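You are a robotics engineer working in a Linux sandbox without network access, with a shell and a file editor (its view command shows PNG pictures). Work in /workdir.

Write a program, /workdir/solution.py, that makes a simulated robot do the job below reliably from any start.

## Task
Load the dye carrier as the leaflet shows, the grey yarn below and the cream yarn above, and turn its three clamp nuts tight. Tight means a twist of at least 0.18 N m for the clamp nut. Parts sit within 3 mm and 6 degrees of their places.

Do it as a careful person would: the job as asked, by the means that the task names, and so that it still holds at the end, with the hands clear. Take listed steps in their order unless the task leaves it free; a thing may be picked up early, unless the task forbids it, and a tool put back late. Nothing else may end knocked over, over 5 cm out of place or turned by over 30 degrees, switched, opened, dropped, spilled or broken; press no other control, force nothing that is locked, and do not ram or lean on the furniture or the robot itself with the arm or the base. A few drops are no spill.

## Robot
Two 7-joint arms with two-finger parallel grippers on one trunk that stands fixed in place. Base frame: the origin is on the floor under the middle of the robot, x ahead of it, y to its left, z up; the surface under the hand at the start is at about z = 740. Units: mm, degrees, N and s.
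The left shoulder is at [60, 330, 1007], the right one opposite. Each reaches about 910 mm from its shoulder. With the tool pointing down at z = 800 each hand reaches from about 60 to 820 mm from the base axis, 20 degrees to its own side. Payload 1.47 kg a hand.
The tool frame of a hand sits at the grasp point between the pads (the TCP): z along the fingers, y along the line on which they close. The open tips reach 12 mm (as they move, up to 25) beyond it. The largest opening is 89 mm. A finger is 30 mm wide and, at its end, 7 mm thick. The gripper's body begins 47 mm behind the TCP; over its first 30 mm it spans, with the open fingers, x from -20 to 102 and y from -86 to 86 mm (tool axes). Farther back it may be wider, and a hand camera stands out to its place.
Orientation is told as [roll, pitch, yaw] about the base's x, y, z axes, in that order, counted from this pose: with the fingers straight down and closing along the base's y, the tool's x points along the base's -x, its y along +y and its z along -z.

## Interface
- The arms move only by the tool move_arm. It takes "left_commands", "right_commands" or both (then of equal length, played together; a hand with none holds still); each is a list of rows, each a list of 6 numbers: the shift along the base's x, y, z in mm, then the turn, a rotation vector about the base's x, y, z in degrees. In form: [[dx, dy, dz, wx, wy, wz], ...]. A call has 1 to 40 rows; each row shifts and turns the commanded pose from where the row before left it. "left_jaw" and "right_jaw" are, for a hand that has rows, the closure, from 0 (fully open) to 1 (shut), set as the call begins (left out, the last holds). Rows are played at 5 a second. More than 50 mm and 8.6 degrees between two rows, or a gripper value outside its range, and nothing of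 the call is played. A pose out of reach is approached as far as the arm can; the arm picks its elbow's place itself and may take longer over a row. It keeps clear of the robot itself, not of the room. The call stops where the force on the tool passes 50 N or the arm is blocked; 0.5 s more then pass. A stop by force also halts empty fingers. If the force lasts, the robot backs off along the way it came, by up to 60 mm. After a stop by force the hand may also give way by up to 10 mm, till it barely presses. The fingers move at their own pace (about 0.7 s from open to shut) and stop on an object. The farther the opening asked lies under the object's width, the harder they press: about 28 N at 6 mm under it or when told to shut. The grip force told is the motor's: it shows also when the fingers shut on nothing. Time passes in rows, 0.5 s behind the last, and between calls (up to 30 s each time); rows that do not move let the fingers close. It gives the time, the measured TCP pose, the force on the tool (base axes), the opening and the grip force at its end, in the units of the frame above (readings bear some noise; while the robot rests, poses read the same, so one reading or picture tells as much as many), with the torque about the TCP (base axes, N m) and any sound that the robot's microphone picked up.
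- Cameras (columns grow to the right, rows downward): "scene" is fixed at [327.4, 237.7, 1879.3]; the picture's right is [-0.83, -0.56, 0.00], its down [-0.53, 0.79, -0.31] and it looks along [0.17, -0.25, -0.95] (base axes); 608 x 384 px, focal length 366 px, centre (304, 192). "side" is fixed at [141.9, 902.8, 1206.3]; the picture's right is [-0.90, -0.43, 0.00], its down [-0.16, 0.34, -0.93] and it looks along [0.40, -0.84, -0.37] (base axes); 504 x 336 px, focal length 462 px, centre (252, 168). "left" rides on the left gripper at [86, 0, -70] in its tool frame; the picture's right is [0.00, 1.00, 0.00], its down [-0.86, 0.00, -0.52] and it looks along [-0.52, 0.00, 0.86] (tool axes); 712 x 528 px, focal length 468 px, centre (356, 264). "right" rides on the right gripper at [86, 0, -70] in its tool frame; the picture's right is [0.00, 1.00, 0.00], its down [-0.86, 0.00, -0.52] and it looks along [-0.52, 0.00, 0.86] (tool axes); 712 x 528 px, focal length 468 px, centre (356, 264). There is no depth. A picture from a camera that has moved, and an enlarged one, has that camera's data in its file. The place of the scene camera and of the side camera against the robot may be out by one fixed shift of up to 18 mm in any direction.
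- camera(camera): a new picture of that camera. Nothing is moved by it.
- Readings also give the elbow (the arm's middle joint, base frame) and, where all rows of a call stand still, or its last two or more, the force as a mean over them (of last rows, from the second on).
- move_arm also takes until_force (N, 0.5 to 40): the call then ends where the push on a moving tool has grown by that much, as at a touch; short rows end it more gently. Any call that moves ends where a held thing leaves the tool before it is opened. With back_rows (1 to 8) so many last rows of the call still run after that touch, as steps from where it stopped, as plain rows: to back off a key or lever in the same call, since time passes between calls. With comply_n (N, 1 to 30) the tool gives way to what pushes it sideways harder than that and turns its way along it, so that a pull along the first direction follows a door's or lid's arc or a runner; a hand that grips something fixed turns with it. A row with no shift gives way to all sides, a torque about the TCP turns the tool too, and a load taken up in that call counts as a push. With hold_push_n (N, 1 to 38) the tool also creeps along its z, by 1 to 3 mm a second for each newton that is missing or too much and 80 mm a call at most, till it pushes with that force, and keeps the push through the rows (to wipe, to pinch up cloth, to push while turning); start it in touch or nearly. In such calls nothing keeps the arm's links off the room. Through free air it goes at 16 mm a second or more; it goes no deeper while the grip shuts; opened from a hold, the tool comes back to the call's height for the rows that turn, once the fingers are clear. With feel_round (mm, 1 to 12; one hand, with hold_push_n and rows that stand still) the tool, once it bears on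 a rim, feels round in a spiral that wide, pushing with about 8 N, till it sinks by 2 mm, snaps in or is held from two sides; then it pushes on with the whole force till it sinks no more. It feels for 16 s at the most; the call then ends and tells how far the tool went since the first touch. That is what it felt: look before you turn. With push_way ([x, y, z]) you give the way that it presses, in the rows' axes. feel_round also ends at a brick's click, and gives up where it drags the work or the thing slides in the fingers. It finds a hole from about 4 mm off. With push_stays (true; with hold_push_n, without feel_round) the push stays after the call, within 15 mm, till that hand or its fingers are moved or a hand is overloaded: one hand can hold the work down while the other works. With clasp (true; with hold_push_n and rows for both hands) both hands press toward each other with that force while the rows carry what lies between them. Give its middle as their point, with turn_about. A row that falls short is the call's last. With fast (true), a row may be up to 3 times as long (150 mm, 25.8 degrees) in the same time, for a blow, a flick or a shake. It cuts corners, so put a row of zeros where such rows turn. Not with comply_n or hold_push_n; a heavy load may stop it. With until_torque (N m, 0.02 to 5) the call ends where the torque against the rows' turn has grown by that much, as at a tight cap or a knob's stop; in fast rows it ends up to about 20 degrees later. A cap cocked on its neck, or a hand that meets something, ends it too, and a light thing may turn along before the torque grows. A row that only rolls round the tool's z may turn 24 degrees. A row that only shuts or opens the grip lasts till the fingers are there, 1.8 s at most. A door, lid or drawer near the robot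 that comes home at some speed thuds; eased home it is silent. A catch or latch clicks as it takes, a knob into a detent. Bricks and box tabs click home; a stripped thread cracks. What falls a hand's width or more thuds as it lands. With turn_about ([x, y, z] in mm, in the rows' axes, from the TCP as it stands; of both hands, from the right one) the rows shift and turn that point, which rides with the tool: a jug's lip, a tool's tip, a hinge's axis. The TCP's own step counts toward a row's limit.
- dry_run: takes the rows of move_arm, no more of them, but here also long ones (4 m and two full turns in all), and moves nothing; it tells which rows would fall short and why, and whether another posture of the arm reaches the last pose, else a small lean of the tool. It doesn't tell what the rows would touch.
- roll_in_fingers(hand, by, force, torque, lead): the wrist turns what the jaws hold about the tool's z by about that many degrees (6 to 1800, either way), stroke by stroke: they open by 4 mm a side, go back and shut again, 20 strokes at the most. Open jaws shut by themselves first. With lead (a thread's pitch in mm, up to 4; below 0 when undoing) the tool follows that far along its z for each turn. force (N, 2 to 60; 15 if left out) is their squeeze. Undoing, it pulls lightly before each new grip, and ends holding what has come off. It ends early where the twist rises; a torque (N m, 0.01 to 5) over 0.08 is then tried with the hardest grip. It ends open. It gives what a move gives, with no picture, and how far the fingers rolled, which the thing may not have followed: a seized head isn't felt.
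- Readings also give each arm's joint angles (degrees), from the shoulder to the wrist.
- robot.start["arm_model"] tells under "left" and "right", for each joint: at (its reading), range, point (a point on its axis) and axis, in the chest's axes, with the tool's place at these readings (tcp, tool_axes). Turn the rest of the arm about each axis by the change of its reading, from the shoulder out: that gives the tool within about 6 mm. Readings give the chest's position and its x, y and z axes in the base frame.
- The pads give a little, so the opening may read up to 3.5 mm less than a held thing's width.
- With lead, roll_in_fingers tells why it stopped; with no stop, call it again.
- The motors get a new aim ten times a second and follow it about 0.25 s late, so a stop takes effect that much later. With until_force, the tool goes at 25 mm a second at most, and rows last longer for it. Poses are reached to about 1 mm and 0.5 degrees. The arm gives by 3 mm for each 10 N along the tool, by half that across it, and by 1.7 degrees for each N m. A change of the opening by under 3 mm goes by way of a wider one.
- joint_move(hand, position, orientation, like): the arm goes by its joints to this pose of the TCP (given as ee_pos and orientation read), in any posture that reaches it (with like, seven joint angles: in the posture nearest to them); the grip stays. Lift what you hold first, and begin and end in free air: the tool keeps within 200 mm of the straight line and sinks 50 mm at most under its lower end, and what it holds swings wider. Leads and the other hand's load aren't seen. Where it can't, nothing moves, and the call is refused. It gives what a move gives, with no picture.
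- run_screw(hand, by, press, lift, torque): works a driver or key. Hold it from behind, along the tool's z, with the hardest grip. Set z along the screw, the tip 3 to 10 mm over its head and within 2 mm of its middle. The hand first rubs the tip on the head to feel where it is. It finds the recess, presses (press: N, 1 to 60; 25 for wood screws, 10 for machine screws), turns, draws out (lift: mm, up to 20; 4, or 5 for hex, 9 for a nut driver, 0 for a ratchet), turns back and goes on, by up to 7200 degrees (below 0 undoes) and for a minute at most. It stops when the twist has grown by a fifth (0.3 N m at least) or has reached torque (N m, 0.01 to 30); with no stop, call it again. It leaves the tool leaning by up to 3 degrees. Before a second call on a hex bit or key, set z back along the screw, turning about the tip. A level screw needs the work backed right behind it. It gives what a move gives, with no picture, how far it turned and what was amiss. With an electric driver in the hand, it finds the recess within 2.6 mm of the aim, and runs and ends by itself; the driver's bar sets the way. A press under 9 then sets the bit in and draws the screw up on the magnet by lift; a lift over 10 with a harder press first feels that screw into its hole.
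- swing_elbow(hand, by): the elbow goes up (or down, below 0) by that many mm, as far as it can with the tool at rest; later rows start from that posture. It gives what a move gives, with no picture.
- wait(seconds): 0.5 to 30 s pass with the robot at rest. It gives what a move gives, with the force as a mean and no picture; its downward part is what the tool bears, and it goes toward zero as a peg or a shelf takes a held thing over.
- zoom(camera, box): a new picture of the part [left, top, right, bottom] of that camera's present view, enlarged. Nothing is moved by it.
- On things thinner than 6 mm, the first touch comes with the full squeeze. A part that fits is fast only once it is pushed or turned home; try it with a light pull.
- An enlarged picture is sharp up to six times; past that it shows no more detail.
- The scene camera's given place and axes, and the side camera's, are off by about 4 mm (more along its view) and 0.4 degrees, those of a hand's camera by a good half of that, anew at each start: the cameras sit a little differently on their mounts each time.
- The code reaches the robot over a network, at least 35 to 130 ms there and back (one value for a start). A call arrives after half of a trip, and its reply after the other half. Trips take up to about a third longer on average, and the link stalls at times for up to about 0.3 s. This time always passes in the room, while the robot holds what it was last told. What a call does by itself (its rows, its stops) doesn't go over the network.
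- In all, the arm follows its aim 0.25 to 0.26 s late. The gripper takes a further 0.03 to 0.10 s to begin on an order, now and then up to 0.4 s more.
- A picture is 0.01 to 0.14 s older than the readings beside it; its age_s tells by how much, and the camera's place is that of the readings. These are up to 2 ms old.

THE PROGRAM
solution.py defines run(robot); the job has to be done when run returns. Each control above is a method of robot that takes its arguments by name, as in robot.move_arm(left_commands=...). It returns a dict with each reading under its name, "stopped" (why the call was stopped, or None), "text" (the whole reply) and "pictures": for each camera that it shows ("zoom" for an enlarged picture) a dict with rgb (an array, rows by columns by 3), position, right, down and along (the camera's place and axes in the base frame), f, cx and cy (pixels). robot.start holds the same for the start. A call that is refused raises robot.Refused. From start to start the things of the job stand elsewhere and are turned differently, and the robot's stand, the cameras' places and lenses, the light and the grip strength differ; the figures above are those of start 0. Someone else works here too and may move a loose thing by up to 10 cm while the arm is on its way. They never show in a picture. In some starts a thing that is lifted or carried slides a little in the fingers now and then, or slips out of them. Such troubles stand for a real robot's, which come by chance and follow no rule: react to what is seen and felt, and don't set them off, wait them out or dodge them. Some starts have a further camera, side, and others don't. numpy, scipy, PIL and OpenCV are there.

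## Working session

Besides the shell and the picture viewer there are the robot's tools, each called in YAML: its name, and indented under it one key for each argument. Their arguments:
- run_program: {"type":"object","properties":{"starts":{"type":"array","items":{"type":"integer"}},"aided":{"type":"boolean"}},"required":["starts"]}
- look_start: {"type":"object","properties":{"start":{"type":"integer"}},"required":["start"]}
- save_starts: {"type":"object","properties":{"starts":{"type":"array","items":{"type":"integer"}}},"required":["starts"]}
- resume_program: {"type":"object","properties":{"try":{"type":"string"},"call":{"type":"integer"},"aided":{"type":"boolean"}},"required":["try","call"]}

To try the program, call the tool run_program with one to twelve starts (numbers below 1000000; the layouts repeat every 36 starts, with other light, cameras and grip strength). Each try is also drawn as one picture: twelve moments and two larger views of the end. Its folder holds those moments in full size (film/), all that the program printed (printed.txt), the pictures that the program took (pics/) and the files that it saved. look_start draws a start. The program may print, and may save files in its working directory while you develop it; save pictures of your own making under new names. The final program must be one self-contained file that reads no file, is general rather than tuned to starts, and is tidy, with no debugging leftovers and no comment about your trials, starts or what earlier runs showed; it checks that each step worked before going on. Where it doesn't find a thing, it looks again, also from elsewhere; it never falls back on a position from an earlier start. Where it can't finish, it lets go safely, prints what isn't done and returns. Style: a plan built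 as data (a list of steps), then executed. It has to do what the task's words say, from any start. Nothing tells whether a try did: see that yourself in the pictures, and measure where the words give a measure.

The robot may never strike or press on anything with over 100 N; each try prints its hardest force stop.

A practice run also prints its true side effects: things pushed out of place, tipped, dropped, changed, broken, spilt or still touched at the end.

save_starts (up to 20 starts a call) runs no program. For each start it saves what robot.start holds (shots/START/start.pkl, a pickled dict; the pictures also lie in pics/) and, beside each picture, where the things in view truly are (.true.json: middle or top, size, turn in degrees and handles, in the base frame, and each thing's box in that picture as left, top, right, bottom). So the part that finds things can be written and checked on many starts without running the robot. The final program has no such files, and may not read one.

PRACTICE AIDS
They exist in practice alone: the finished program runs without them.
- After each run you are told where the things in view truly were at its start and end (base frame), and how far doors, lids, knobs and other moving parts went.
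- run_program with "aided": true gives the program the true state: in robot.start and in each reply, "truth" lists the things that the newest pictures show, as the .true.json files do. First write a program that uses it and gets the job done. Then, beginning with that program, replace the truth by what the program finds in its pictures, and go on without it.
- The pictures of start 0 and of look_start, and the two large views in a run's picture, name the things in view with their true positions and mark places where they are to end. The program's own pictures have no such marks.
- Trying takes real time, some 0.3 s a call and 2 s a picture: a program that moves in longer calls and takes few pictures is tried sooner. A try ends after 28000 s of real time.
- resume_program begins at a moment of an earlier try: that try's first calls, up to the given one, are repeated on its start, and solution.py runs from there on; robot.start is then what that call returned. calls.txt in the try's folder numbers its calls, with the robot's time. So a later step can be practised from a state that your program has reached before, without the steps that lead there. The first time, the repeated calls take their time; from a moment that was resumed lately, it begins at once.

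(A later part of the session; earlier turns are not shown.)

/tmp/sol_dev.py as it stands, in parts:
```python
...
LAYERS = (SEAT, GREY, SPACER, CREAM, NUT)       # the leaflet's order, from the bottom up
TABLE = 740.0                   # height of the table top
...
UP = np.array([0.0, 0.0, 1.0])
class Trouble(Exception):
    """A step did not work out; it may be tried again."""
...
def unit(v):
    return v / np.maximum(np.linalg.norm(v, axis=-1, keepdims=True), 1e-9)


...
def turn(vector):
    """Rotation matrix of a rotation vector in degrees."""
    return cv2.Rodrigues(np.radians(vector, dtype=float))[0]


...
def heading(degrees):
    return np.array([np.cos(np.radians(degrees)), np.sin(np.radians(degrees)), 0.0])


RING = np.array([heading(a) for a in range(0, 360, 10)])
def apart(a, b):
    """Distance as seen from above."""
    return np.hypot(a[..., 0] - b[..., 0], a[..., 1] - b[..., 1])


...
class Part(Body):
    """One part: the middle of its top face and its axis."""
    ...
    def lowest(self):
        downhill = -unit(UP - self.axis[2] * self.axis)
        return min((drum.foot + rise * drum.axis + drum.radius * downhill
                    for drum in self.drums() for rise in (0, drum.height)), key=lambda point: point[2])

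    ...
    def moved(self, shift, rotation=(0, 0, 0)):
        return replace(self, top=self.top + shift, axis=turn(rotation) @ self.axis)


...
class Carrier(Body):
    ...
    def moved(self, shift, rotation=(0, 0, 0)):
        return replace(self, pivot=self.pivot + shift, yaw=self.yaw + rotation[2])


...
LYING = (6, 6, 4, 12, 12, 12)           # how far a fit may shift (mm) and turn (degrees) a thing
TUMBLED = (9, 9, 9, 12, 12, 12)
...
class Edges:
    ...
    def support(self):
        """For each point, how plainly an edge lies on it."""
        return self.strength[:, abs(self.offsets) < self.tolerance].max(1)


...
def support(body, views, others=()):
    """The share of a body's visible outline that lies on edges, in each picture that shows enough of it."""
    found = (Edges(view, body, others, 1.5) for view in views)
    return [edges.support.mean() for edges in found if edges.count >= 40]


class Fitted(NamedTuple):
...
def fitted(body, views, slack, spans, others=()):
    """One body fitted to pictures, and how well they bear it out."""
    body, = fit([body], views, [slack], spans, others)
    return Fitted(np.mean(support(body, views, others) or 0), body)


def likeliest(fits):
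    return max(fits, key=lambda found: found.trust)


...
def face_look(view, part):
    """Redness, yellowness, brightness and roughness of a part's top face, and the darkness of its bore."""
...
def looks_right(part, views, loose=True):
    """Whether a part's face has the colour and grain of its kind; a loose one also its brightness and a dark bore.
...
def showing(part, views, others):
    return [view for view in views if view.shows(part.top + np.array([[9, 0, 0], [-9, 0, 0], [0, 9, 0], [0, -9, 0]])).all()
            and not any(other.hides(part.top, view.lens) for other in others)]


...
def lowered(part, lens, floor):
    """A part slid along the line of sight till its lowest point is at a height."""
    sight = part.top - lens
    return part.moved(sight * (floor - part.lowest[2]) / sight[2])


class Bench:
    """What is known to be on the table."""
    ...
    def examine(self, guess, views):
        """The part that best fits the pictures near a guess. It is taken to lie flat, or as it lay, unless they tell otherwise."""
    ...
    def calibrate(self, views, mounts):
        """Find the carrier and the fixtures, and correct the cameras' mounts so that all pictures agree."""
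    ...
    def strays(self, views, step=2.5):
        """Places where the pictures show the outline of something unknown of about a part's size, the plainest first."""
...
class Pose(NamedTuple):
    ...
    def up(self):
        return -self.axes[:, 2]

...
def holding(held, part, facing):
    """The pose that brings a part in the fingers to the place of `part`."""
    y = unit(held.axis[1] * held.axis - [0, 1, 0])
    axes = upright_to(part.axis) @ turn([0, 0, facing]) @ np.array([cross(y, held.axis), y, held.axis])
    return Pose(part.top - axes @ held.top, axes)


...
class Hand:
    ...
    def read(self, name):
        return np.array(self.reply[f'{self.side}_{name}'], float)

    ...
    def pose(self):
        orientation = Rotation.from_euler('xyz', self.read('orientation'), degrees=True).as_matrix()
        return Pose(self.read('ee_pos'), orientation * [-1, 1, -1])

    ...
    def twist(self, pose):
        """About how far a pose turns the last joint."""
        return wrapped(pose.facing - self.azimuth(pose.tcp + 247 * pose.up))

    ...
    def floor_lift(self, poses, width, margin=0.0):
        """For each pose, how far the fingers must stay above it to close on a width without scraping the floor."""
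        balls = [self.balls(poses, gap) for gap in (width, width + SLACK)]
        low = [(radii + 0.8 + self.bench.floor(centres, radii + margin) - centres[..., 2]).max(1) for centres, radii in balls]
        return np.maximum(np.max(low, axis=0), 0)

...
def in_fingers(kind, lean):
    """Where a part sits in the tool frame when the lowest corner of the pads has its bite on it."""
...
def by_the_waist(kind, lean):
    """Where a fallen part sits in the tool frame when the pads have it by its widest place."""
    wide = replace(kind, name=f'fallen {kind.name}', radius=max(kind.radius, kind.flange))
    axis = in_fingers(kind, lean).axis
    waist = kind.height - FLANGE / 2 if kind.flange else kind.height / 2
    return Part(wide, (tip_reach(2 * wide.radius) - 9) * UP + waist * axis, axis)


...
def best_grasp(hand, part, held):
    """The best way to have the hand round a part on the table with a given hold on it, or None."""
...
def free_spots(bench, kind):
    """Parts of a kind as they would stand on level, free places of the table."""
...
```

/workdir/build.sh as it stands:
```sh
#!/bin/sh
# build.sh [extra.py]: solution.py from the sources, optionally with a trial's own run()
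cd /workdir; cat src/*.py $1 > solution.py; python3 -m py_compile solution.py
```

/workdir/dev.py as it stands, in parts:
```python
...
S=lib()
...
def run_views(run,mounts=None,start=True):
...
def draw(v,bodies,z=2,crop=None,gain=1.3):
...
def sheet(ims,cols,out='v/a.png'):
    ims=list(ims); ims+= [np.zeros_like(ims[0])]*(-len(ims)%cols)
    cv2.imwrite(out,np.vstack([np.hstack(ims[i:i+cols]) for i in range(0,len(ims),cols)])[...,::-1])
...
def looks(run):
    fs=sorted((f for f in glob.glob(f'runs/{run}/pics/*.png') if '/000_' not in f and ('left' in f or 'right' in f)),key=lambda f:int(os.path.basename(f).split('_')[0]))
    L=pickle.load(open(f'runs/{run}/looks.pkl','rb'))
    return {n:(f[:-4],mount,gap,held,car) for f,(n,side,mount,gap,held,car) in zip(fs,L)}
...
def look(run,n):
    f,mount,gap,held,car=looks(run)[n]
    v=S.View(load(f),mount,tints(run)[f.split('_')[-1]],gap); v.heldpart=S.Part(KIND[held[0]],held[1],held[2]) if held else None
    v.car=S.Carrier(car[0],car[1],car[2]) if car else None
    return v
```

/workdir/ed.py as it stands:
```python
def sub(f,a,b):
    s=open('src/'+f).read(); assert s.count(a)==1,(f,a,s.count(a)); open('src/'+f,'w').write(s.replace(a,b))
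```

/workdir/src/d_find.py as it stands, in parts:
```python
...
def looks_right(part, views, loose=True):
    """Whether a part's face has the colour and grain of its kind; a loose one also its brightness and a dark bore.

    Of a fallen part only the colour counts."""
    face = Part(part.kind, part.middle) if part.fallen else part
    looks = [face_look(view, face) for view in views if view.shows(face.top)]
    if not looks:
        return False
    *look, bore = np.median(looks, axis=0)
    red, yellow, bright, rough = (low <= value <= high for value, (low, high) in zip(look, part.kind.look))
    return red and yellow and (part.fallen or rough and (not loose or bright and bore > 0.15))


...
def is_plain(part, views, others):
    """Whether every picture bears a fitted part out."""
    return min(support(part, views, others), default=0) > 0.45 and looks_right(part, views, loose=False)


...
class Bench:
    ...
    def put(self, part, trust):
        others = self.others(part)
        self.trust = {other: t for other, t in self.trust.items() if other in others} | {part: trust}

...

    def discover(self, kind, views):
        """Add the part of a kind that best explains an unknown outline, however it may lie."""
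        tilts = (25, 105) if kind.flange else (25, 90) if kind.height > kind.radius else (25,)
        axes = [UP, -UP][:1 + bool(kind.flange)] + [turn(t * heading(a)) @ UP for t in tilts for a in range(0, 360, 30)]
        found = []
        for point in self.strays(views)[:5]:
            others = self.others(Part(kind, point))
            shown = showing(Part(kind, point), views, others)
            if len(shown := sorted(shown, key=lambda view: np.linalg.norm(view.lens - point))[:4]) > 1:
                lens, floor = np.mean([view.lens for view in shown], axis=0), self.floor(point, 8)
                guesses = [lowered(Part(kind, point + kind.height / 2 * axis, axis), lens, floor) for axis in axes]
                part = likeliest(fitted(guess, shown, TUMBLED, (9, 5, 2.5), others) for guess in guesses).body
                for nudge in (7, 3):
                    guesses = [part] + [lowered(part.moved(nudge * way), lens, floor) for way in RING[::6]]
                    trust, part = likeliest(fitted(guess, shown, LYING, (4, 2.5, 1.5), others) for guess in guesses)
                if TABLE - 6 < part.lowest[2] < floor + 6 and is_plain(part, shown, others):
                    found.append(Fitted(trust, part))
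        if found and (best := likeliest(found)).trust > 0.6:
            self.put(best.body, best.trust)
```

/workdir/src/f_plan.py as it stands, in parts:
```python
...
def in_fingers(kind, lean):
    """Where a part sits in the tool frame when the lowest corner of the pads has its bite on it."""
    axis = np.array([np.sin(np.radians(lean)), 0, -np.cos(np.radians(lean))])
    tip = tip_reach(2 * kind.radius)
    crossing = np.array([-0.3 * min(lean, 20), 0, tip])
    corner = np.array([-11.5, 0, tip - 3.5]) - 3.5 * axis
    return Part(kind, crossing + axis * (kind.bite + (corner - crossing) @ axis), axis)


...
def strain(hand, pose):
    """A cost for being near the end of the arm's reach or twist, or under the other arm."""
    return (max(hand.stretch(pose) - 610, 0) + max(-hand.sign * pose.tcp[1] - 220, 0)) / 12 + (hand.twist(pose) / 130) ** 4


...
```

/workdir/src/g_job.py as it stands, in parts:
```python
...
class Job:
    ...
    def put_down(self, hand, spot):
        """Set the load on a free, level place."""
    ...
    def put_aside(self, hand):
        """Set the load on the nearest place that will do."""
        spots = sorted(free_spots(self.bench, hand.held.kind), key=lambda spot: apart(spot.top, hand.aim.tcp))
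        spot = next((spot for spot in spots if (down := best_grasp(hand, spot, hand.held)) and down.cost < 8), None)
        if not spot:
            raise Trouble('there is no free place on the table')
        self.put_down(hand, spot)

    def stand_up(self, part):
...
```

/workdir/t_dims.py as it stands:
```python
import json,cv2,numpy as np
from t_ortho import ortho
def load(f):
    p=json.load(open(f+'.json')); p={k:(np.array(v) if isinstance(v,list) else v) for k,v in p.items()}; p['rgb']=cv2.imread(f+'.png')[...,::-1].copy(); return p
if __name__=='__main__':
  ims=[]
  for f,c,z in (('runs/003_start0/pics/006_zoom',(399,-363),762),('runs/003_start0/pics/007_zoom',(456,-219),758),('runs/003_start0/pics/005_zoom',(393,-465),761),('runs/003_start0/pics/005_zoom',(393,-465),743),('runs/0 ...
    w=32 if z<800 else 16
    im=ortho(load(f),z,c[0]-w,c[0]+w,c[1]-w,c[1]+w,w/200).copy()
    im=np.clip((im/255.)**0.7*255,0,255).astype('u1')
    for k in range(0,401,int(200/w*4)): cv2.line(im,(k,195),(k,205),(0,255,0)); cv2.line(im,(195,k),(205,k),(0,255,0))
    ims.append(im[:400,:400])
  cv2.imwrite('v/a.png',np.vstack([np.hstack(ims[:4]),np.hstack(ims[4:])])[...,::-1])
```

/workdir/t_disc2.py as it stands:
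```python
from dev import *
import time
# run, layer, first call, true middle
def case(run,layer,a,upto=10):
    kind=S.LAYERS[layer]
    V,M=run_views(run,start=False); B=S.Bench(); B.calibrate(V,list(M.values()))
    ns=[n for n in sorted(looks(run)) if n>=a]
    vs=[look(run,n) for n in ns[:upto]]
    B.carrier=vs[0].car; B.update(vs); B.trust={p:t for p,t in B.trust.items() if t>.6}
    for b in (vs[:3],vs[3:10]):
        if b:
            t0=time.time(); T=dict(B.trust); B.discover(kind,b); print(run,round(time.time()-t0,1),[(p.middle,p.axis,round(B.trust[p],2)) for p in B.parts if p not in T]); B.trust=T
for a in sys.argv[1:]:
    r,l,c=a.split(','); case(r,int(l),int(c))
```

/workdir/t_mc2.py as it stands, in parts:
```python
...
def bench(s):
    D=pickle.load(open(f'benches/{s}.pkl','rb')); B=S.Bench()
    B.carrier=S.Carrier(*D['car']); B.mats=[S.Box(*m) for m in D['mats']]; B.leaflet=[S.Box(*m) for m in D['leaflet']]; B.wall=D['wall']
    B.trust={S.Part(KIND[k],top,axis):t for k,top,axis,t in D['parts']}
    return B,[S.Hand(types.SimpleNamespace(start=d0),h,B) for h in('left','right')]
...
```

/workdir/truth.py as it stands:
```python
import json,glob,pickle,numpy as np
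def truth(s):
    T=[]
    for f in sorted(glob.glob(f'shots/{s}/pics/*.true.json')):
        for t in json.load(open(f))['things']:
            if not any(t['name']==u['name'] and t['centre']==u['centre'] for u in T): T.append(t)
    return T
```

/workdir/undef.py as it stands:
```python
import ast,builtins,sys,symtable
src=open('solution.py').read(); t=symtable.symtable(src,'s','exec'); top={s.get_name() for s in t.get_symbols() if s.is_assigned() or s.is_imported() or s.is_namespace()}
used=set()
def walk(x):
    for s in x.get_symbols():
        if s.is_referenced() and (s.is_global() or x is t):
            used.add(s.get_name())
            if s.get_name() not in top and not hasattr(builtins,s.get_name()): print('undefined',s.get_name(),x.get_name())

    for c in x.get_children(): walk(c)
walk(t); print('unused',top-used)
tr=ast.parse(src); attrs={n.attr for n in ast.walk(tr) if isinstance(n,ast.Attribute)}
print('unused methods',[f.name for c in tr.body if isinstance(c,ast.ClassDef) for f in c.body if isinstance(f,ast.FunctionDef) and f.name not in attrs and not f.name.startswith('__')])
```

```bash
cd /workdir && head -30 t_mc2.py; cat > t_pa.py <<'E'
from t_mc2 import *
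E
grep -n "__main__" t_mc2.py
```

```text
from dev import *
import time
d0=pickle.load(open('shots/0/start.pkl','rb'))
def bench(s):
    D=pickle.load(open(f'benches/{s}.pkl','rb')); B=S.Bench()
    B.carrier=S.Carrier(*D['car']); B.mats=[S.Box(*m) for m in D['mats']]; B.leaflet=[S.Box(*m) for m in D['leaflet']]; B.wall=D['wall']
    B.trust={S.Part(KIND[k],top,axis):t for k,top,axis,t in D['parts']}
    return B,[S.Hand(types.SimpleNamespace(start=d0),h,B) for h in('left','right')]
if __name__=='__main__':
    rng=np.random.default_rng(int(sys.argv[1])); t0=time.time(); n=0; stats={'direct':0,'relay':0,'FAIL':0}
    ids=[int(os.path.basename(f)[:-4]) for f in glob.glob('benches/*.pkl')]
    while time.time()-t0<float(sys.argv[2]):
        s=rng.choice(ids); B,H=bench(s); layer=rng.integers(5); kind=S.LAYERS[layer]; sp=rng.integers(3)
        B.carrier.loads=[layer+1 if i<sp else layer for i in range(3)]
        same=B.loose(kind); p=same[rng.integers(len(same))]
        for q in B.parts:
            if S.LAYERS.index(q.kind)<=layer: del B.trust[q]
        xy=p.top+rng.uniform(30,100)*S.heading(rng.uniform(0,360)); R=max(kind.radius,kind.flange)
        q=S.Part(kind,np.r_[xy[:2],B.floor(xy)+kind.height])
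        room=min(o.distance(q.middle) for o in B.solids()[:1]+B.solids()[2:])-R
        if room<float(sys.argv[3]) or np.ptp(B.floor(q.top+R*S.RING)): continue
        B.trust[q]=.8; B.wall=min(B.wall,q.top[1]-95)
        r='direct' if S.direct_grasp(H,[q],[sp]) else 'relay' if S.relay(H,[q],sp) else 'FAIL'
        stats[r]+=1
        if r=='FAIL': print(s,kind.name,sp,q.top.round(),'room',round(room),'leaf',round(B.leaflet[0].distance(q.middle)),'car',B.carrier.pivot[:2].round(),round(S.apart(B.carrier.pivot,q.top)),'reach',round(min(S.apart(h.shoulder,q.top) for h in H)),flush=True)
    print(stats)
9:if __name__=='__main__':
```

```bash
cd /workdir && cat > t_pa.py <<'E'
from t_mc2 import *
B,H=bench(8)
for kind in (S.NUT,S.GREY):
  wide=S.by_the_waist(kind,0).kind
  for lean in (-30,-28,-20,-10,40,50,55,58):
    held=S.in_fingers(wide,lean); spots=S.free_spots(B,wide)
    sp=sorted(spots,key=lambda s:S.apart(s.top,np.array([560,-300,0])))[:30:3]
    g=[S.best_grasp(H[1],s,held) for s in sp]
    p=S.holding(held,sp[0],0)
    print(kind.name,lean,len(spots),'lift',H[1].floor_lift([p],2*wide.radius).round(1),[round(x.cost,1) if x else None for x in g])
E
OMP_NUM_THREADS=1 python3 t_pa.py
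```

```text
clamp nut -30 180 lift [6.3] [np.float64(21.5), np.float64(21.5), np.float64(21.5), np.float64(21.5), np.float64(21.5), np.float64(21.5), np.float64(21.5), np.float64(21.5), np.float64(21.5), np.float64(21.5)]
clamp nut -28 180 lift [5.6] [np.float64(18.0), np.float64(18.0), np.float64(18.0), np.float64(18.0), np.float64(18.0), np.float64(18.0), np.float64(18.0), np.float64(18.0), np.float64(18.0), np.float64(18.0)]
clamp nut -20 180 lift [2.7] [np.float64(7.0), np.float64(7.0), np.float64(7.0), np.float64(7.0), np.float64(7.0), np.float64(7.0), np.float64(7.0), np.float64(7.0), np.float64(7.0), np.float64(7.0)]
clamp nut -10 180 lift [0.] [np.float64(2.0), np.float64(2.0), np.float64(2.0), np.float64(2.0), np.float64(2.0), np.float64(2.0), np.float64(2.0), np.float64(2.0), np.float64(2.0), np.float64(2.0)]
clamp nut 40 180 lift [0.] [np.float64(2.0), np.float64(2.0), np.float64(2.0), np.float64(2.0), np.float64(2.0), np.float64(2.1), np.float64(2.0), np.float64(2.0), np.float64(2.0), np.float64(2.0)]
clamp nut 50 180 lift [0.] [np.float64(2.0), np.float64(2.0), np.float64(2.0), np.float64(2.0), np.float64(2.0), np.float64(2.2), np.float64(2.0), np.float64(2.0), np.float64(2.0), np.float64(2.0)]
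clamp nut 55 180 lift [0.] [np.float64(2.0), np.float64(2.1), np.float64(2.0), np.float64(2.0), np.float64(2.0), np.float64(2.2), np.float64(2.0), np.float64(2.0), np.float64(2.0), np.float64(2.1)]
clamp nut 58 180 lift [0.] [np.float64(2.0), np.float64(2.1), np.float64(2.0), np.float64(2.0), np.float64(2.0), np.float64(2.2), np.float64(2.0), np.float64(2.0), np.float64(2.0), np.float64(2.1)]
grey yarn package -30 135 lift [0.] [np.float64(2.0), np.float64(2.0), np.float64(2.0), np.float64(2.0), np.float64(2.0), np.float64(2.0), np.float64(2.0), np.float64(2.0), np.float64(2.0), np.float64(2.0)]
grey yarn package -28 135 lift [0.] [np.float64(2.0), np.float64(2.0), np.float64(2.0), np.float64(2.0), np.float64(2.0), np.float64(2.0), np.float64(2.0), np.float64(2.0), np.float64(2.0), np.float64(2.0)]
grey yarn package -20 135 lift [0.] [np.float64(2.0), np.float64(2.0), np.float64(2.0), np.float64(2.0), np.float64(2.0), np.float64(2.0), np.float64(2.0), np.float64(2.0), np.float64(2.0), np.float64(2.0)]
grey yarn package -10 135 lift [0.] [np.float64(2.0), np.float64(2.0), np.float64(2.0), np.float64(2.0), np.float64(2.0), np.float64(2.0), np.float64(2.0), np.float64(2.0), np.float64(2.0), np.float64(2.0)]
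grey yarn package 40 135 lift [0.] [np.float64(2.0), np.float64(2.0), np.float64(2.0), np.float64(2.0), np.float64(2.0), np.float64(2.0), np.float64(2.0), np.float64(2.1), np.float64(2.0), np.float64(2.0)]
grey yarn package 50 135 lift [0.] [np.float64(2.0), np.float64(2.0), np.float64(2.0), np.float64(2.0), np.float64(2.1), np.float64(2.0), np.float64(2.0), np.float64(2.1), np.float64(2.0), np.float64(2.0)]
grey yarn package 55 135 lift [0.] [np.float64(2.0), np.float64(2.0), np.float64(2.0), np.float64(2.0), np.float64(2.1), np.float64(2.0), np.float64(2.0), np.float64(2.1), np.float64(2.0), np.float64(2.0)]
grey yarn package 58 135 lift [0.] [np.float64(2.0), np.float64(2.0), np.float64(2.0), np.float64(2.0), np.float64(2.1), np.float64(2.0), np.float64(2.0), np.float64(2.1), np.float64(2.0), np.float64(2.0)]
```

```bash
cd /workdir && python3 - <<'E'
from ed import sub
sub('f_plan.py','''    crossing = np.array([-0.3 * min(lean, 20), 0, tip])
    corner = np.array([-11.5, 0, tip - 3.5]) - 3.5 * axis
''','''    crossing = np.array([-0.3 * np.clip(lean, -20, 20), 0, tip])
    corner = np.array([-11.5 * np.sign(lean), 0, tip - 3.5]) - 3.5 * axis
''')
sub('f_plan.py','''    """A cost for being near the end of the arm's reach or twist, or under the other arm."""
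    return (max(hand.stretch(pose) - 610, 0) + max(-hand.sign * pose.tcp[1] - 220, 0)) / 12 + (hand.twist(pose) / 130) ** 4
''','''    """A cost for being near the end of the arm's reach or twist, leaning with the arm folded, or under the other arm."""
    stretch = hand.stretch(pose)
    excess = max(stretch - 610, 0) + 4 * max(380 - stretch, 0) * (1 - pose.up[2]) + max(-hand.sign * pose.tcp[1] - 220, 0)
    return excess / 12 + (hand.twist(pose) / 130) ** 4
''')
sub('g_job.py','''        """Set the load on the nearest place that will do."""
        spots = sorted(free_spots(self.bench, hand.held.kind), key=lambda spot: apart(spot.top, hand.aim.tcp))
        spot = next((spot for spot in spots if (down := best_grasp(hand, spot, hand.held)) and down.cost < 8), None)
        if not spot:
            raise Trouble('there is no free place on the table')
        self.put_down(hand, spot)
''','''        """Set the load on a handy place near by."""
        downs = [down for spot in free_spots(self.bench, hand.held.kind) if (down := best_grasp(hand, spot, hand.held))]
        if not downs:
            raise Trouble('there is no free place on the table')
        self.put_down(hand, min(downs, key=lambda down: down.cost + apart(down.part.top, hand.aim.tcp) / 40).part)
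''')
E
OMP_NUM_THREADS=1 python3 t_pa.py | cut -c1-90 | head -8; cat x_log.py x_lay.py > /tmp/x.py; ./build.sh /tmp/x.py; python3 undef.py
```

```text
clamp nut -30 180 lift [0.] [np.float64(2.0), np.float64(2.0), np.float64(2.0), np.float64
clamp nut -28 180 lift [0.] [np.float64(2.0), np.float64(2.0), np.float64(2.0), np.float64
clamp nut -20 180 lift [0.] [np.float64(2.0), np.float64(2.0), np.float64(2.0), np.float64
clamp nut -10 180 lift [0.] [np.float64(2.0), np.float64(2.0), np.float64(2.0), np.float64
clamp nut 40 180 lift [0.] [np.float64(2.2), np.float64(2.4), np.float64(2.2), np.float64(
clamp nut 50 180 lift [0.] [np.float64(2.2), np.float64(2.4), np.float64(2.3), np.float64(
clamp nut 55 180 lift [0.] [np.float64(2.3), np.float64(2.4), np.float64(2.3), np.float64(
clamp nut 58 180 lift [0.] [np.float64(2.3), np.float64(2.5), np.float64(2.3), np.float64(
unused {'_up', '_lay', '_JOB'}
unused methods []
```

run_program:
  starts: [42,43,45]

```text
start 42: the program ran to its end; ended at 851 s after 396 calls; force stops 0; side effects: none; picture: runs/025_start42/film.png
truly, at the start (base frame, mm): dye carrier middle [551.0, -10.0, 809.0], turned 178.0 degrees; grey yarn package middle [467.0, 124.0, 761.0], turned -121.0 degrees; grey yarn package middle [447.0, 293.0, 766.0], turned 122.0 degrees; grey yarn package middle [659.0, 123.0, 761.0], turned 109.0 degrees; cream yarn package middle [818.0, 297.0, 761.0], turned 4.0 degrees; cream yarn package middle [757.0, 64.0, 761.0], turned 76.0 degrees; cream yarn package middle [539.0, 538.0, 761.0], turned 25.0 degrees; steel seat middle [707.0, -456.0, 746.0], turned -105.0 degrees; red spacer middle [771.0, -292.0, 744.0], turned -106.0 degrees; steel seat middle [553.0, -194.0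, 755.0], turned -180.0 degrees; red spacer middle [817.0, -391.0, 744.0], turned -17.0 degrees; steel seat middle [516.0, -107.0, 746.0], turned -21.0 degrees; red spacer middle [448.0, -237.0, 752.0], turned 64.0 degrees; clamp nut middle [718.0, -99.0, 750.0], turned 156.0 degrees; clamp nut middle [591.0, -460.0, 750.0], turned -91.0 degrees; clamp nut middle [680.0, -223.0, 759.0], turned -69.0 degrees
truly, at the end (base frame, mm): 
laid grey [482.06 135.71 767.36][ 0.97  0.23 -0.  ] 90.1
grey yarn package [np.float64(0.0), np.float64(11.9), np.float64(90.1)]
grey yarn package [np.float64(0.0), np.float64(11.9), np.float64(0.0)]
laid clamp[ 581.36 -344.41  762.9 ][-0.69  0.69 -0.22] 102.8
laid clamp[ 592.18 -350.46  748.04][-0.07 -0.02 -1.  ] 176.0
clamp nut [np.float64(0.0), np.float64(0.0), np.float64(176.0)]
Trouble with "up": a clamp nut is not where it was
clamp nut [np.float64(0.0), np.float64(0.0), np.float64(172.8)]
Trouble with "up": a clamp nut is not where it was
clamp nut [np.float64(0.0), np.float64(0.0), np.float64(174.2)]
clamp nut [np.float64(0.0), np.float64(0.0), np.float64(100.7)]
clamp nut [np.float64(0.0), np.float64(0.0), np.float64(0.0)]
laid cream[532.28 561.82 766.69][-0.81  0.59  0.01] 89.5
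cream yarn package [np.float64(0.0), np.float64(0.0), np.float64(89.5)]
cream yarn package [np.float64(0.0), np.float64(0.0), np.float64(0.0)]
Done.

start 43: the program ran to its end; ended at 753 s after 356 calls; force stops 0; side effects: none; picture: runs/025_start43/film.png
truly, at the start (base frame, mm): dye carrier middle [686.0, 107.0, 809.0], turned -59.0 degrees; grey yarn package middle [836.0, 452.0, 761.0], turned 100.0 degrees; grey yarn package middle [461.0, -38.0, 761.0], turned -3.0 degrees; grey yarn package middle [660.0, 407.0, 770.0], turned -119.0 degrees; cream yarn package middle [413.0, 222.0, 761.0], turned 111.0 degrees; cream yarn package middle [503.0, 199.0, 761.0], turned 66.0 degrees; cream yarn package middle [486.0, 108.0, 761.0], turned -82.0 degrees; steel seat middle [435.0, -206.0, 746.0], turned 81.0 degrees; red spacer middle [621.0, -351.0, 753.0], turned -109.0 degrees; steel seat middle [703.0, -352.0, 755.0], turned -113.0 degrees; red spacer middle [544.0, -257.0, 753.0], turned 16.0 degrees; steel seat middle [460.0, -370.0, 755.0], turned 29.0 degrees; red spacer middle [544.0, -451.0, 744.0], turned 87.0 degrees; clamp nut middle [591.0, -176.0, 759.0], turned 158.0 degrees; clamp nut middle [580.0, -93.0, 750.0], turned -42.0 degrees; clamp nut middle [819.0, -283.0, 750.0], turned -96.0 degrees
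truly, at the end (base frame, mm): dye carrier middle [686.0, 107.0, 809.0], turned -59.0 degrees; grey yarn package middle [836.0, 452.0, 761.0], turned 100.0 degrees; grey yarn package middle [471.0, -51.0, 761.0], turned 126.0 degrees; grey yarn package middle [660.0, 407.0, 770.0], turned -119.0 degrees; cream yarn package middle [413.0, 222.0, 761.0], turned 111.0 degrees; cream yarn package middle [503.0, 199.0, 761.0], turned 66.0 degrees; cream yarn package middle [486.0, 108.0, 761.0], turned -82.0 degrees; steel seat middle [435.0, -206.0, 746.0], turned 81.0 degrees; red spacer middle [621.0, -351.0, 753.0], turned -109.0 degrees; steel seat middle [703.0, -352.0, 755.0], turned -113.0 degrees; red spacer middle [544.0, -257.0, 753.0], turned 16.0 degrees; steel seat middle [460.0, -370.0, 755.0], turned 29.0 degrees; red spacer middle [544.0, -451.0, 744.0], turned 87.0 degrees; clamp nut middle [591.0, -191.0, 767.0], turned -8.0 degrees; clamp nut middle [591.0, -97.0, 758.0], turned -14.0 degrees; clamp nut middle [677.0, -299.0, 767.0], turned -3.0 degrees
laid grey [491.36 -65.85 767.58][ 0.11 -0.99  0.  ] 89.9
grey yarn package [np.float64(0.0), np.float64(0.0), np.float64(89.9)]
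grey yarn package [np.float64(0.0), np.float64(0.0), np.float64(0.0)]
laid clamp[ 585.2  -182.66  764.6 ][-0.59  0.78 -0.23] 103.2
Trouble with "lay": a clamp nut is not where it was
laid clamp[ 585.8  -181.82  763.56][-0.57  0.78 -0.26] 105.0
Trouble with "lay": a clamp nut is not where it was
laid clamp[ 585.51 -181.58  764.08][-0.57  0.78 -0.25] 104.7
Trouble with "lay": a clamp nut is not where it was
Not done: lay; up; lay; up

start 45: the program crashed; ended at 417 s after 197 calls; force stops 0; side effects: none; picture: runs/025_start45/film.png
truly, at the start (base frame, mm): dye carrier middle [599.0, 71.0, 809.0], turned 37.0 degrees; grey yarn package middle [670.0, 528.0, 761.0], turned 89.0 degrees; grey yarn package middle [430.0, 499.0, 761.0], turned 146.0 degrees; grey yarn package middle [575.0, 455.0, 770.0], turned 124.0 degrees; cream yarn package middle [809.0, 329.0, 761.0], turned -101.0 degrees; cream yarn package middle [411.0, 200.0, 761.0], turned 127.0 degrees; cream yarn package middle [406.0, 69.0, 761.0], turned 3.0 degrees; steel seat middle [519.0, -251.0, 755.0], turned 175.0 degrees; red spacer middle [555.0, -465.0, 744.0], turned 67.0 degrees; steel seat middle [475.0, -101.0, 746.0], turned 107.0 degrees; red spacer middle [433.0, -391.0, 753.0], turned -71.0 degrees; steel seat middle [748.0, -340.0, 746.0], turned -105.0 degrees; red spacer middle [646.0, -470.0, 744.0], turned -147.0 degrees; clamp nut middle [405.0, -37.0, 750.0], turned 124.0 degrees; clamp nut middle [593.0, -125.0, 750.0], turned 133.0 degrees; clamp nut middle [584.0, -343.0, 759.0], turned -35.0 degrees
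truly, at the end (base frame, mm): dye carrier middle [599.0, 71.0, 809.0], turned 37.0 degrees; grey yarn package middle [670.0, 528.0, 761.0], turned 89.0 degrees; grey yarn package middle [446.0, 525.0, 767.0], turned -162.0 degrees; grey yarn package middle [575.0, 455.0, 770.0], turned 124.0 degrees; cream yarn package middle [809.0, 329.0, 761.0], turned -101.0 degrees; cream yarn package middle [411.0, 200.0, 761.0], turned 127.0 degrees; cream yarn package middle [406.0, 69.0, 761.0], turned 3.0 degrees; steel seat middle [519.0, -251.0, 755.0], turned 175.0 degrees; red spacer middle [555.0, -465.0, 744.0], turned 67.0 degrees; steel seat middle [475.0, -101.0, 746.0], turned 107.0 degrees; red spacer middle [433.0, -391.0, 753.0], turned -71.0 degrees; steel seat middle [748.0, -340.0, 746.0], turned -105.0 degrees; red spacer middle [646.0, -470.0, 744.0], turned -147.0 degrees; clamp nut middle [405.0, -37.0, 750.0], turned 124.0 degrees; clamp nut middle [593.0, -125.0, 750.0], turned 133.0 degrees; clamp nut middle [584.0, -343.0, 759.0], turned -35.0 degrees
Traceback (most recent call last):
  File "solution.py", line 1800, in run
    _run(_Robot(robot))
    ~~~~^^^^^^^^^^^^^^^
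  File "solution.py", line 1726, in run
    while to_do and attempt(job, to_do[0], robot.Refused):
                    ~~~~~~~^^^^^^^^^^^^^^^^^^^^^^^^^^^^^^
  File "solution.py", line 1715, in attempt
    step.skill(job, *step.arguments)
    ~~~~~~~~~~^^^^^^^^^^^^^^^^^^^^^^
  File "solution.py", line 1815, in _lay
    part = next(p for p in self.bench.loose(kind) if p not in n)
StopIteration
```

```bash
cd /workdir && for r in 025_start42 025_start43 025_start45; do echo == $r; W=170 ./lg $r | grep -v "mv \|ELBOW\|joint_move\|settled" | tail -n +3 | grep -v "known" | awk 'NR>8' | tail -22; done
```

```text
== 025_start42
 311 616.5 put_aside right
 311 616.5 put_down right falle[617.14 -354. 770.]
 320 640.5 search clamp nut
 333 655.8 pick G(2.0 left cream[538.66 538.2 782.] lean 15 f24)
 340 668.9 confirm cream[538.94 538.57 782.] 0.83 [0.83]
 342 674.0 confirm cream[538.78 538.5 782.] 0.83 [0.82 0.84]
 350 684.5 put_aside left
 350 684.5 put_down left laid[551.14 548. 782.]
 354 709.6 search cream yarn package
 360 725.5 discover cream yarn package ( )
 374 769.5 discover cream yarn package ( )
 374 769.5 LAID cream[532.28 561.82 766.69][-0.81 0.59 0.01] 89.5
 374 769.5 search cream yarn package
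 374 769.5 stand_up cream[532.28 561.82 766.69][-0.81 0.59 0.01]
 374 769.5 pick G(2.0 left cream[532.28 561.82 766.69][-0.81 0.59 0.01] lean 104 f300)
 376 791.3 confirm cream[532.93 561.06 766.74][-0.81 0.59 -0.01] 0.85 [0.85]
 378 796.5 confirm cream[533.13 561.08 766.8][-0.81 0.59 -0.02] 0.8 [0.86 0.75]
 385 806.6 put_aside left
 385 806.6 put_down left falle[529.14 526. 782.]
 389 828.2 search cream yarn package
 395 844.4 withdraw 
 396 851.0 END 166
== 025_start43
 222 482.3 discover clamp nut ( )
 245 544.0 discover clamp nut ( )
 245 544.0 LAID clamp[585.8 -181.82 763.56][-0.57 0.78 -0.26] 105.0
 245 544.0 pick G(3.0 right clamp[585.8 -181.82 763.56][-0.57 0.78 -0.26] lean 120 f288)
 252 574.2 confirm None 0 [0.88]
 252 574.2 TROUBLE pick a clamp nut is not where it was
 252 574.2 recover 
 256 577.0 pick G(2.0 right clamp[819.6 -281.98 761.] lean 50 f0)
 262 586.1 confirm clamp[819.22 -282.61 761.] 0.84 [0.84]
 264 591.2 confirm clamp[819.37 -282.61 761.] 0.87 [0.85 0.9]
 271 601.5 put_aside right
 271 601.5 put_down right laid[683. -288. 770.]
 282 626.9 search clamp nut
 303 654.0 discover clamp nut ( )
 341 719.5 discover clamp nut ( )
 341 719.5 LAID clamp[585.51 -181.58 764.08][-0.57 0.78 -0.25] 104.7
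 341 719.5 pick G(14.1 right clamp[585.51 -181.58 764.08][-0.57 0.78 -0.25] lean 120 f324)
 346 741.3 confirm None 0 [0.89]
 346 741.3 TROUBLE pick a clamp nut is not where it was
 346 741.3 recover 
 350 744.0 withdraw 
 356 752.6 END 156
== 025_start45
 141 298.9 discover grey yarn package ( )
 162 349.3 discover grey yarn package ( )
 197 417.3 discover grey yarn package ( )
```

```bash
cd /workdir && W=170 ./lg 025_start45 | grep -v "ELBOW\|joint_move\|settled" | sed -n 2,22p;  W=170 ./lg 025_start43 | grep -v "mv \|ELBOW\|joint_move\|settled" | grep -n "LAID\|discover\|confirm None\|search"; cat > t_43.py <<'E'
from dev import *
import sys
run='025_start43'
V,M=run_views(run,start=False); B=S.Bench(); B.calibrate(V,list(M.values()))
B.trust={p:t for p,t in B.trust.items() if S.apart(p.top,np.array([588,-182,0]))>30}
g=S.Part(S.NUT,np.array([585.8,-181.82,763.56]),S.unit(np.array([-0.57,0.78,-0.26])))
ims=[]
for n in (252,346):
    v=look(run,n); t,p=B.examine(g,[v]); print(t,p.top,p.axis,S.support(p,[v]),np.array(S.face_look(v,S.Part(S.NUT,p.middle))),S.looks_right(p,[v],False))
    ims.append(draw(v,[p],3,(p.middle,200)))
sheet(ims,2)
E
OMP_NUM_THREADS=1 python3 t_43.py
```

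```text
 9 12.4 mv r 1 [] [439.1 -369.7 1059.7] F [0.6 0.2 -0.3] T [-0.01 -0.02 0.01] yaw -159.9 gap 89.1 0.0 
 34 66.6 mv r 1 ['right_jaw'] [753.5 -380. 1037.5] F [0. 0.5 0.3] T [-0.01 0.02 0.] yaw 179.7 gap 89.1 0.0 
 45 84.2 mv r 1 ['right_jaw'] [479.5 -348.9 1029.3] F [0.5 0.3 -0.5] T [0.02 -0.01 0.01] yaw -89.8 gap 89.1 0.1 
 60 102.6 mv r 1 ['right_jaw'] [589.7 -310.7 1012.] F [-0.9 -0.6 0.6] T [0.01 0. -0.04] yaw 85.1 gap 89.1 0.1 
 61 102.6 calibrated [array([-0.85, -1.68, -2.14, 0.01, -0.12, 0.11]), array([1.78, -0.88, 1.32, 0.15, 0.01, 0.02])] car[599.08 71.51 740.]36.78 15 2 1 -565.0267963483161
 61 102.6 pick G(2.0 left grey [429.93 499.32 782.] lean 15 f24)
 71 135.7 confirm grey [429.92 499.33 782.] 0.83 [0.83]
 72 141.2 mv l 21 ['until_force'] [431.1 499.7 838.9] F [-0.5 -0.4 -0.2] T [0.02 0.02 -0.02] yaw -155.9 gap 88.7 0.0 
 73 141.2 confirm grey [430.1 499.52 782.] 0.86 [0.84 0.88]
 74 142.4 mv l 1 ['left_jaw'] [431.1 499.8 839.] F [-0.3 0. 0.7] T [0.02 -0.02 0.02] yaw -155.9 gap 66.7 0.2 
 75 144.2 mv l 6 ['until_force'] [432. 499.9 812.5] F [0.1 -0.7 0.] T [-0.02 -0.03 -0.03] yaw -155.9 gap 66.7 0.1 
 77 146.8 mv l 5 ['until_force'] [431.6 500.5 785.8] F [0.3 -0.5 -0.7] T [-0.01 0.01 -0.02] yaw -156.0 gap 66.7 0.0 
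 79 149.0 mv l 1 ['left_jaw'] [432.1 499.9 787.2] F [0.8 0.5 0.5] T [-0.02 0.01 -0.03] yaw -155.9 gap 53.4 24.4 
 80 149.8 mv l 1 ['left_jaw'] [432.1 499.9 787.2] F [0.2 -0.8 0.1] T [0. -0.01 -0.04] yaw -155.9 gap 53.4 24.9 
 81 151.4 put_aside left
 81 151.4 put_down left laid[446.11 526. 782.]
 83 172.0 mv l 40 ['until_force'] [451.4 511. 780.9] F [-1.3 0.6 0.8] T [0.02 -0.01 0.] yaw -72.1 gap 53.4 25.0 the force on the tool changed by as much as was asked; the
 84 173.0 mv l 1 ['left_jaw'] [451.4 511. 780.8] F [-0.3 0.4 0.] T [0. 0.01 0.] yaw -72.1 gap 66.5 0.0 
 85 175.4 search grey yarn package
 92 193.4 discover grey yarn package ( )
 92 193.4 known (grey [575.47 454.93 791.] grey [670.55 528.34 782.])
8: 81 170.7 search grey yarn package
9: 87 186.9 discover grey yarn package ( )
11: 87 186.9 LAID grey [491.36 -65.85 767.58][0.11 -0.99 0.] 89.9
12: 87 186.9 search grey yarn package
19: 109 251.9 search grey yarn package
25: 137 317.4 search clamp nut
26: 155 339.8 discover clamp nut ( )
28: 155 339.8 LAID clamp[585.2 -182.66 764.6][-0.59 0.78 -0.23] 103.2
30: 159 358.6 confirm None 0 [0.87]
38: 180 406.3 search clamp nut
39: 186 422.7 discover clamp nut ( )
41: 222 482.3 discover clamp nut ( )
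43: 245 544.0 discover clamp nut ( )
45: 245 544.0 LAID clamp[585.8 -181.82 763.56][-0.57 0.78 -0.26] 105.0
47: 252 574.2 confirm None 0 [0.88]
55: 282 626.9 search clamp nut
56: 303 654.0 discover clamp nut ( )
58: 341 719.5 discover clamp nut ( )
60: 341 719.5 LAID clamp[585.51 -181.58 764.08][-0.57 0.78 -0.25] 104.7
62: 346 741.3 confirm None 0 [0.89]
0.8788573760910626 [ 585.1  -181.45  763.56] [-0.57  0.78 -0.25] [np.float64(0.8788573760910626)] [-0.08 -0.21 -0.31  0.09 -0.01] False
0.8870220418806 [ 585.16 -181.44  763.58] [-0.57  0.78 -0.25] [np.float64(0.8870220418806)] [-0.08 -0.21 -0.29  0.1  -0.  ] False
```

View /workdir/v/a.png

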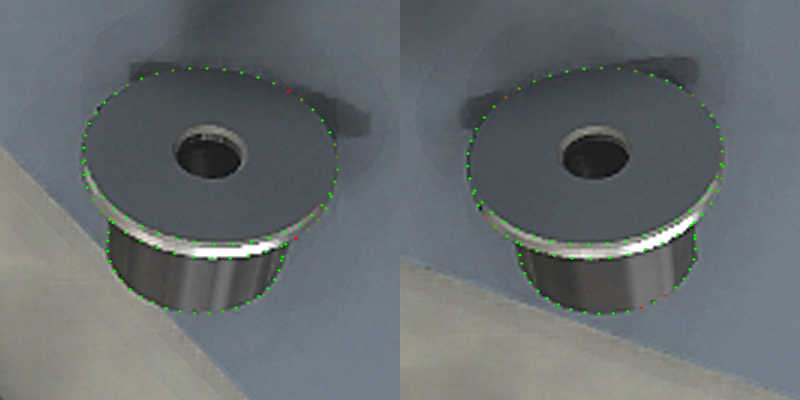

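```bash
cd /workdir && cat > t_45.py <<'E'
from dev import *
run,a,P,kind=sys.argv[1],int(sys.argv[2]),np.array(eval(sys.argv[3]),float),S.LAYERS[int(sys.argv[4])]
V,M=run_views(run,start=False); B=S.Bench(); B.calibrate(V,list(M.values()))
B.trust={p:t for p,t in B.trust.items() if S.apart(p.top,P)>45}
ns=[n for n in sorted(looks(run)) if n>=a]
b=[look(run,n) for n in ns[:10]]; ims=[]
for bb in (b[:3],b[3:10]):
    st=B.strays(bb); print(st[:6].round().tolist()); point=min(st,key=lambda q:S.apart(q,P)); print(point)
    others=B.others(S.Part(kind,point)); shown=sorted(S.showing(S.Part(kind,point),bb,others),key=lambda v:np.linalg.norm(v.lens-point))[:4]
    axes=[S.UP]+[S.turn(t*S.heading(a))@S.UP for t in (25,90) for a in range(0,360,30)]
    lens,floor=np.mean([v.lens for v in shown],axis=0),B.floor(point,8)
    fits=[S.fitted(S.lowered(S.Part(kind,P+kind.height/2*ax,ax),lens,floor),shown,S.TUMBLED,(9,5,2.5),others) for ax in axes]
    for f in sorted(fits,key=lambda f:-f.trust)[:3]: print(round(f.trust,2),f.body.middle,f.body.axis)
    trust,part=S.fitted(S.likeliest(fits).body,shown,S.LYING,(2.5,1.5),others)
    print(trust,part.middle,part.axis,part.lowest,S.support(part,shown,others),S.looks_right(part,shown,loose=False))
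    print([np.array(S.face_look(v,S.Part(kind,part.middle))) for v in shown])
    ims+=[draw(v,[part],3,(P,150)) for v in shown]
sheet(ims,4)
E
OMP_NUM_THREADS=1 python3 t_45.py 025_start45 85 446,525,767 1
```

```text
[[460.0, 525.0, 762.0], [542.0, 528.0, 762.0], [372.0, 408.0, 762.0], [282.0, 460.0, 762.0], [378.0, 285.0, 762.0], [332.0, 360.0, 762.0]]
[460. 525. 762.]
0.8 [445.87 524.79 767.16] [-0.31  0.95 -0.  ]
0.79 [445.85 524.75 767.09] [ 0.31 -0.95 -0.  ]
0.64 [446.1  523.04 763.76] [ 0.25 -0.97 -0.01]
0.78733665 [445.9  524.73 767.25] [-0.3   0.96  0.01] [452.06 504.86 740.69] [np.float32(0.7775387), np.float32(0.68298143), np.float32(0.90148973)] True
[array([-0.01, -0.04, -0.59,  0.06, -0.11]), array([ 0.  , -0.03, -0.24,  0.06,  0.1 ]), array([ 0.01, -0.03, -0.21,  0.06, -0.09])]
[[372.0, 402.0, 762.0], [745.0, 522.0, 762.0], [455.0, 508.0, 762.0], [542.0, 520.0, 762.0], [502.0, 218.0, 762.0], [650.0, 455.0, 762.0]]
[455.  507.5 762. ]
0.66 [446.19 524.9  766.32] [ 0.36 -0.92 -0.17]
0.66 [446.14 525.24 766.05] [-0.36  0.93  0.13]
0.59 [445.1  529.03 757.51] [-0.16  0.98  0.05]
0.6638236896531352 [446.1  524.96 766.13] [ 0.33 -0.93 -0.18] [451.4  509.86 736.44] [np.float32(0.6748655), np.float32(0.64286745), np.float64(0.673738138775995)] True
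[array([ 0.01, -0.04, -0.32,  0.07, -0.23]), array([-0.01, -0.04, -0.53,  0.07, -0.31]), array([-0.01, -0.05, -0.39,  0.07, -0.04])]
```

View /workdir/v/a.png

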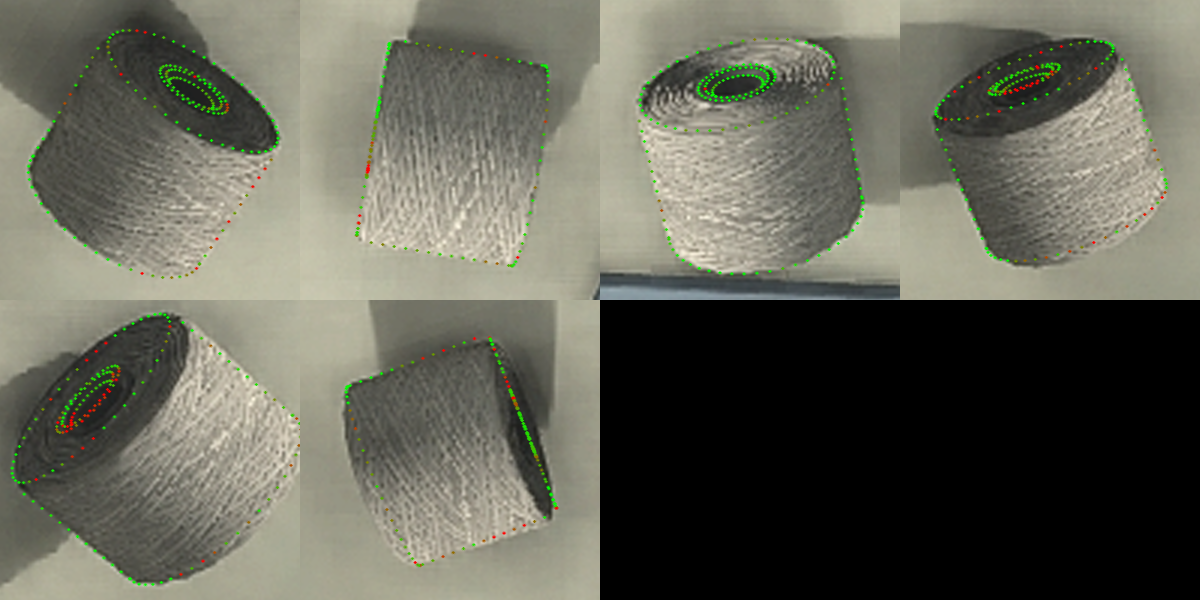

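```bash
cd /workdir && python3 - <<'E'
from ed import sub
s=open('src/d_find.py').read()
i=s.index('    def discover(')
s=s[:i]+'''    def discover(self, kind, views):
        """Add the part of a kind that best explains an unknown outline, however it may lie."""
        axes = [UP] + [turn(25 * way) @ UP for way in RING[::6]]
        if kind.flange:
            axes += [-UP] + [turn(105 * way) @ UP for way in RING[::3]]
        elif kind.height > kind.radius:
            axes += list(RING[:18:3])
        found = []
        for point in self.strays(views)[:5]:
            others = self.others(Part(kind, point))
            shown = sorted(showing(Part(kind, point), views, others), key=lambda view: np.linalg.norm(view.lens - point))[:4]
            if len(shown) < 2 or any(trust > 0.75 for trust, _ in found):
                continue
            lens, floor = np.mean([view.lens for view in shown], axis=0), self.floor(point, 8)
            guesses = [lowered(Part(kind, middle + kind.height / 2 * axis, axis), lens, floor)
                       for middle, axis in product([point, *(point + 13 * RING[::6])], axes)]
            part = likeliest(fitted(guess, shown[:3], TUMBLED, (8, 4, 2), others) for guess in guesses).body
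            guesses = [part] + [lowered(part.moved(4 * way), lens, floor) for way in RING[::6]]
            trust, part = likeliest(fitted(guess, shown, LYING, (4, 2.5, 1.5), others) for guess in guesses)
            if trust > 0.6 and TABLE - 6 < part.lowest[2] < floor + 6 and is_plain(part, shown, others):
                found.append(Fitted(trust, part))
        if found:
            trust, part = likeliest(found)
            self.put(part, trust)
'''
open('src/d_find.py','w').write(s)
sub('d_find.py','''    Of a fallen part only the colour counts."""
''','''    Of a fallen package only the colour counts; a fallen nut mirrors what is round it and is known by its shape alone."""
    if part.fallen and part.kind.flange:
        return True
''')
E
(OMP_NUM_THREADS=1 python3 t_disc2.py 024_start42,1,84 024_start43,1,78 025_start45,1,85 025_start43,4,137 025_start43,4,282 &  OMP_NUM_THREADS=1 python3 t_disc2.py 022_start37,1,272 022_start40,0,158 022_start41,4,971 025_start42,3,354; wait)
```

```text
022_start37 21.8 [(array([560.09,  91.98, 766.56]), array([ 1.  , -0.06, -0.02]), np.float64(0.7))]
022_start37 13.1 [(array([560.4 ,  91.78, 767.78]), array([ 1.  , -0.08, -0.01]), np.float64(0.66))]
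022_start40 4.4 [(array([ 475.86, -116.27,  769.27]), array([-0.02, -0.  ,  1.  ]), np.float64(0.83))]
022_start40 15.3 []
022_start41 57.5 []
022_start41 12.0 [(array([ 533.9 , -141.22,  750.47]), array([ 0.01,  0.01, -1.  ]), np.float64(0.85))]
025_start42 25.5 []
025_start42 7.2 [(array([549.3 , 549.55, 766.49]), array([-0.81,  0.58,  0.01]), np.float64(0.88))]
024_start42 11.9 [(array([455.37, 130.39, 766.89]), array([0.97, 0.23, 0.01]), np.float32(0.69))]
024_start42 23.4 []
024_start43 7.3 [(array([478.47, -49.14, 767.36]), array([ 0.8 ,  0.59, -0.  ]), np.float32(0.84))]
024_start43 29.0 [(array([478.54, -49.74, 766.81]), array([ 0.8 ,  0.59, -0.06]), np.float64(0.65))]
025_start45 6.1 [(array([445.9 , 524.75, 767.18]), array([-0.3 ,  0.96,  0.  ]), np.float32(0.79))]
025_start45 26.6 []
025_start43 10.0 [(array([ 591.38, -190.84,  766.96]), array([-0.59,  0.78, -0.23]), np.float64(0.82))]
025_start43 11.0 [(array([ 591.2 , -190.81,  766.74]), array([-0.59,  0.77, -0.23]), np.float64(0.84))]
025_start43 11.5 [(array([ 591.55, -189.75,  766.77]), array([-0.57,  0.78, -0.25]), np.float64(0.88))]
025_start43 10.5 [(array([ 591.73, -189.52,  766.28]), array([-0.57,  0.78, -0.26]), np.float64(0.87))]
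```

```bash
cd /workdir && cp -r src src_025 && cat x_log.py x_lay.py > /tmp/x.py; ./build.sh /tmp/x.py; python3 undef.py; cat x_drop.py
```

```text
unused {'_JOB', '_lay', '_up'}
unused methods []

# ---- development: drops on purpose
_rng = np.random.default_rng(0); _DROPPED = set(); _FAKED = set()
_bring = Job.bring_over
def _bring_drop(self, hand, spindle):
    key = (hand.held.kind.name, spindle)
    if key not in _DROPPED and (placing := best_placing(hand, hand.held, spindle)):
        _DROPPED.add(key)
        path = hand.route(hand.drawn_in(peek_pose(hand.held, self.bench.carrier, spindle, placing[1])))
        d = np.array([apart(p.tcp, hand.aim.tcp) for p in path])
        far = _rng.uniform(10, 170)
        cut = min(int(np.argmax(d > far)) if (d > far).any() else len(path) - 3, len(path) - 3)
        if cut > 1 and apart(path[cut].tcp, self.bench.carrier.pivot) > 110:
            hand.move(path[:cut - 1])
            _say('DROP', key, hand.load.foot)
            hand.move(path[cut - 1:cut + 3], OPENING)
            hand.check_grip()
    return _bring(self, hand, spindle)
Job.bring_over = _bring_drop
def _tighten(self, spindle): self.bench.carrier.loads[spindle] = len(LAYERS)
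def _start(self, spindle):
    if not self.active.held: self.fetch(NUT, spindle)
    hand = self.active
    self.bring_over(hand, spindle); hand.feel_to(hand.aim.shifted(-12 * UP), 4); hand.let_go(); self.offered = False
PLAN = [s._replace(skill=_tighten if 'tight' in s.what else _start if 'clamp nut' in s.what else s.skill) for s in PLAN]
_run2 = run
def run(robot):
    global _rng
    _rng = np.random.default_rng(int(abs(robot.start['left_ft_force'][0]) * 1000 + robot.start['left_ee_pos'][0] * 10))
    _run2(robot)
```

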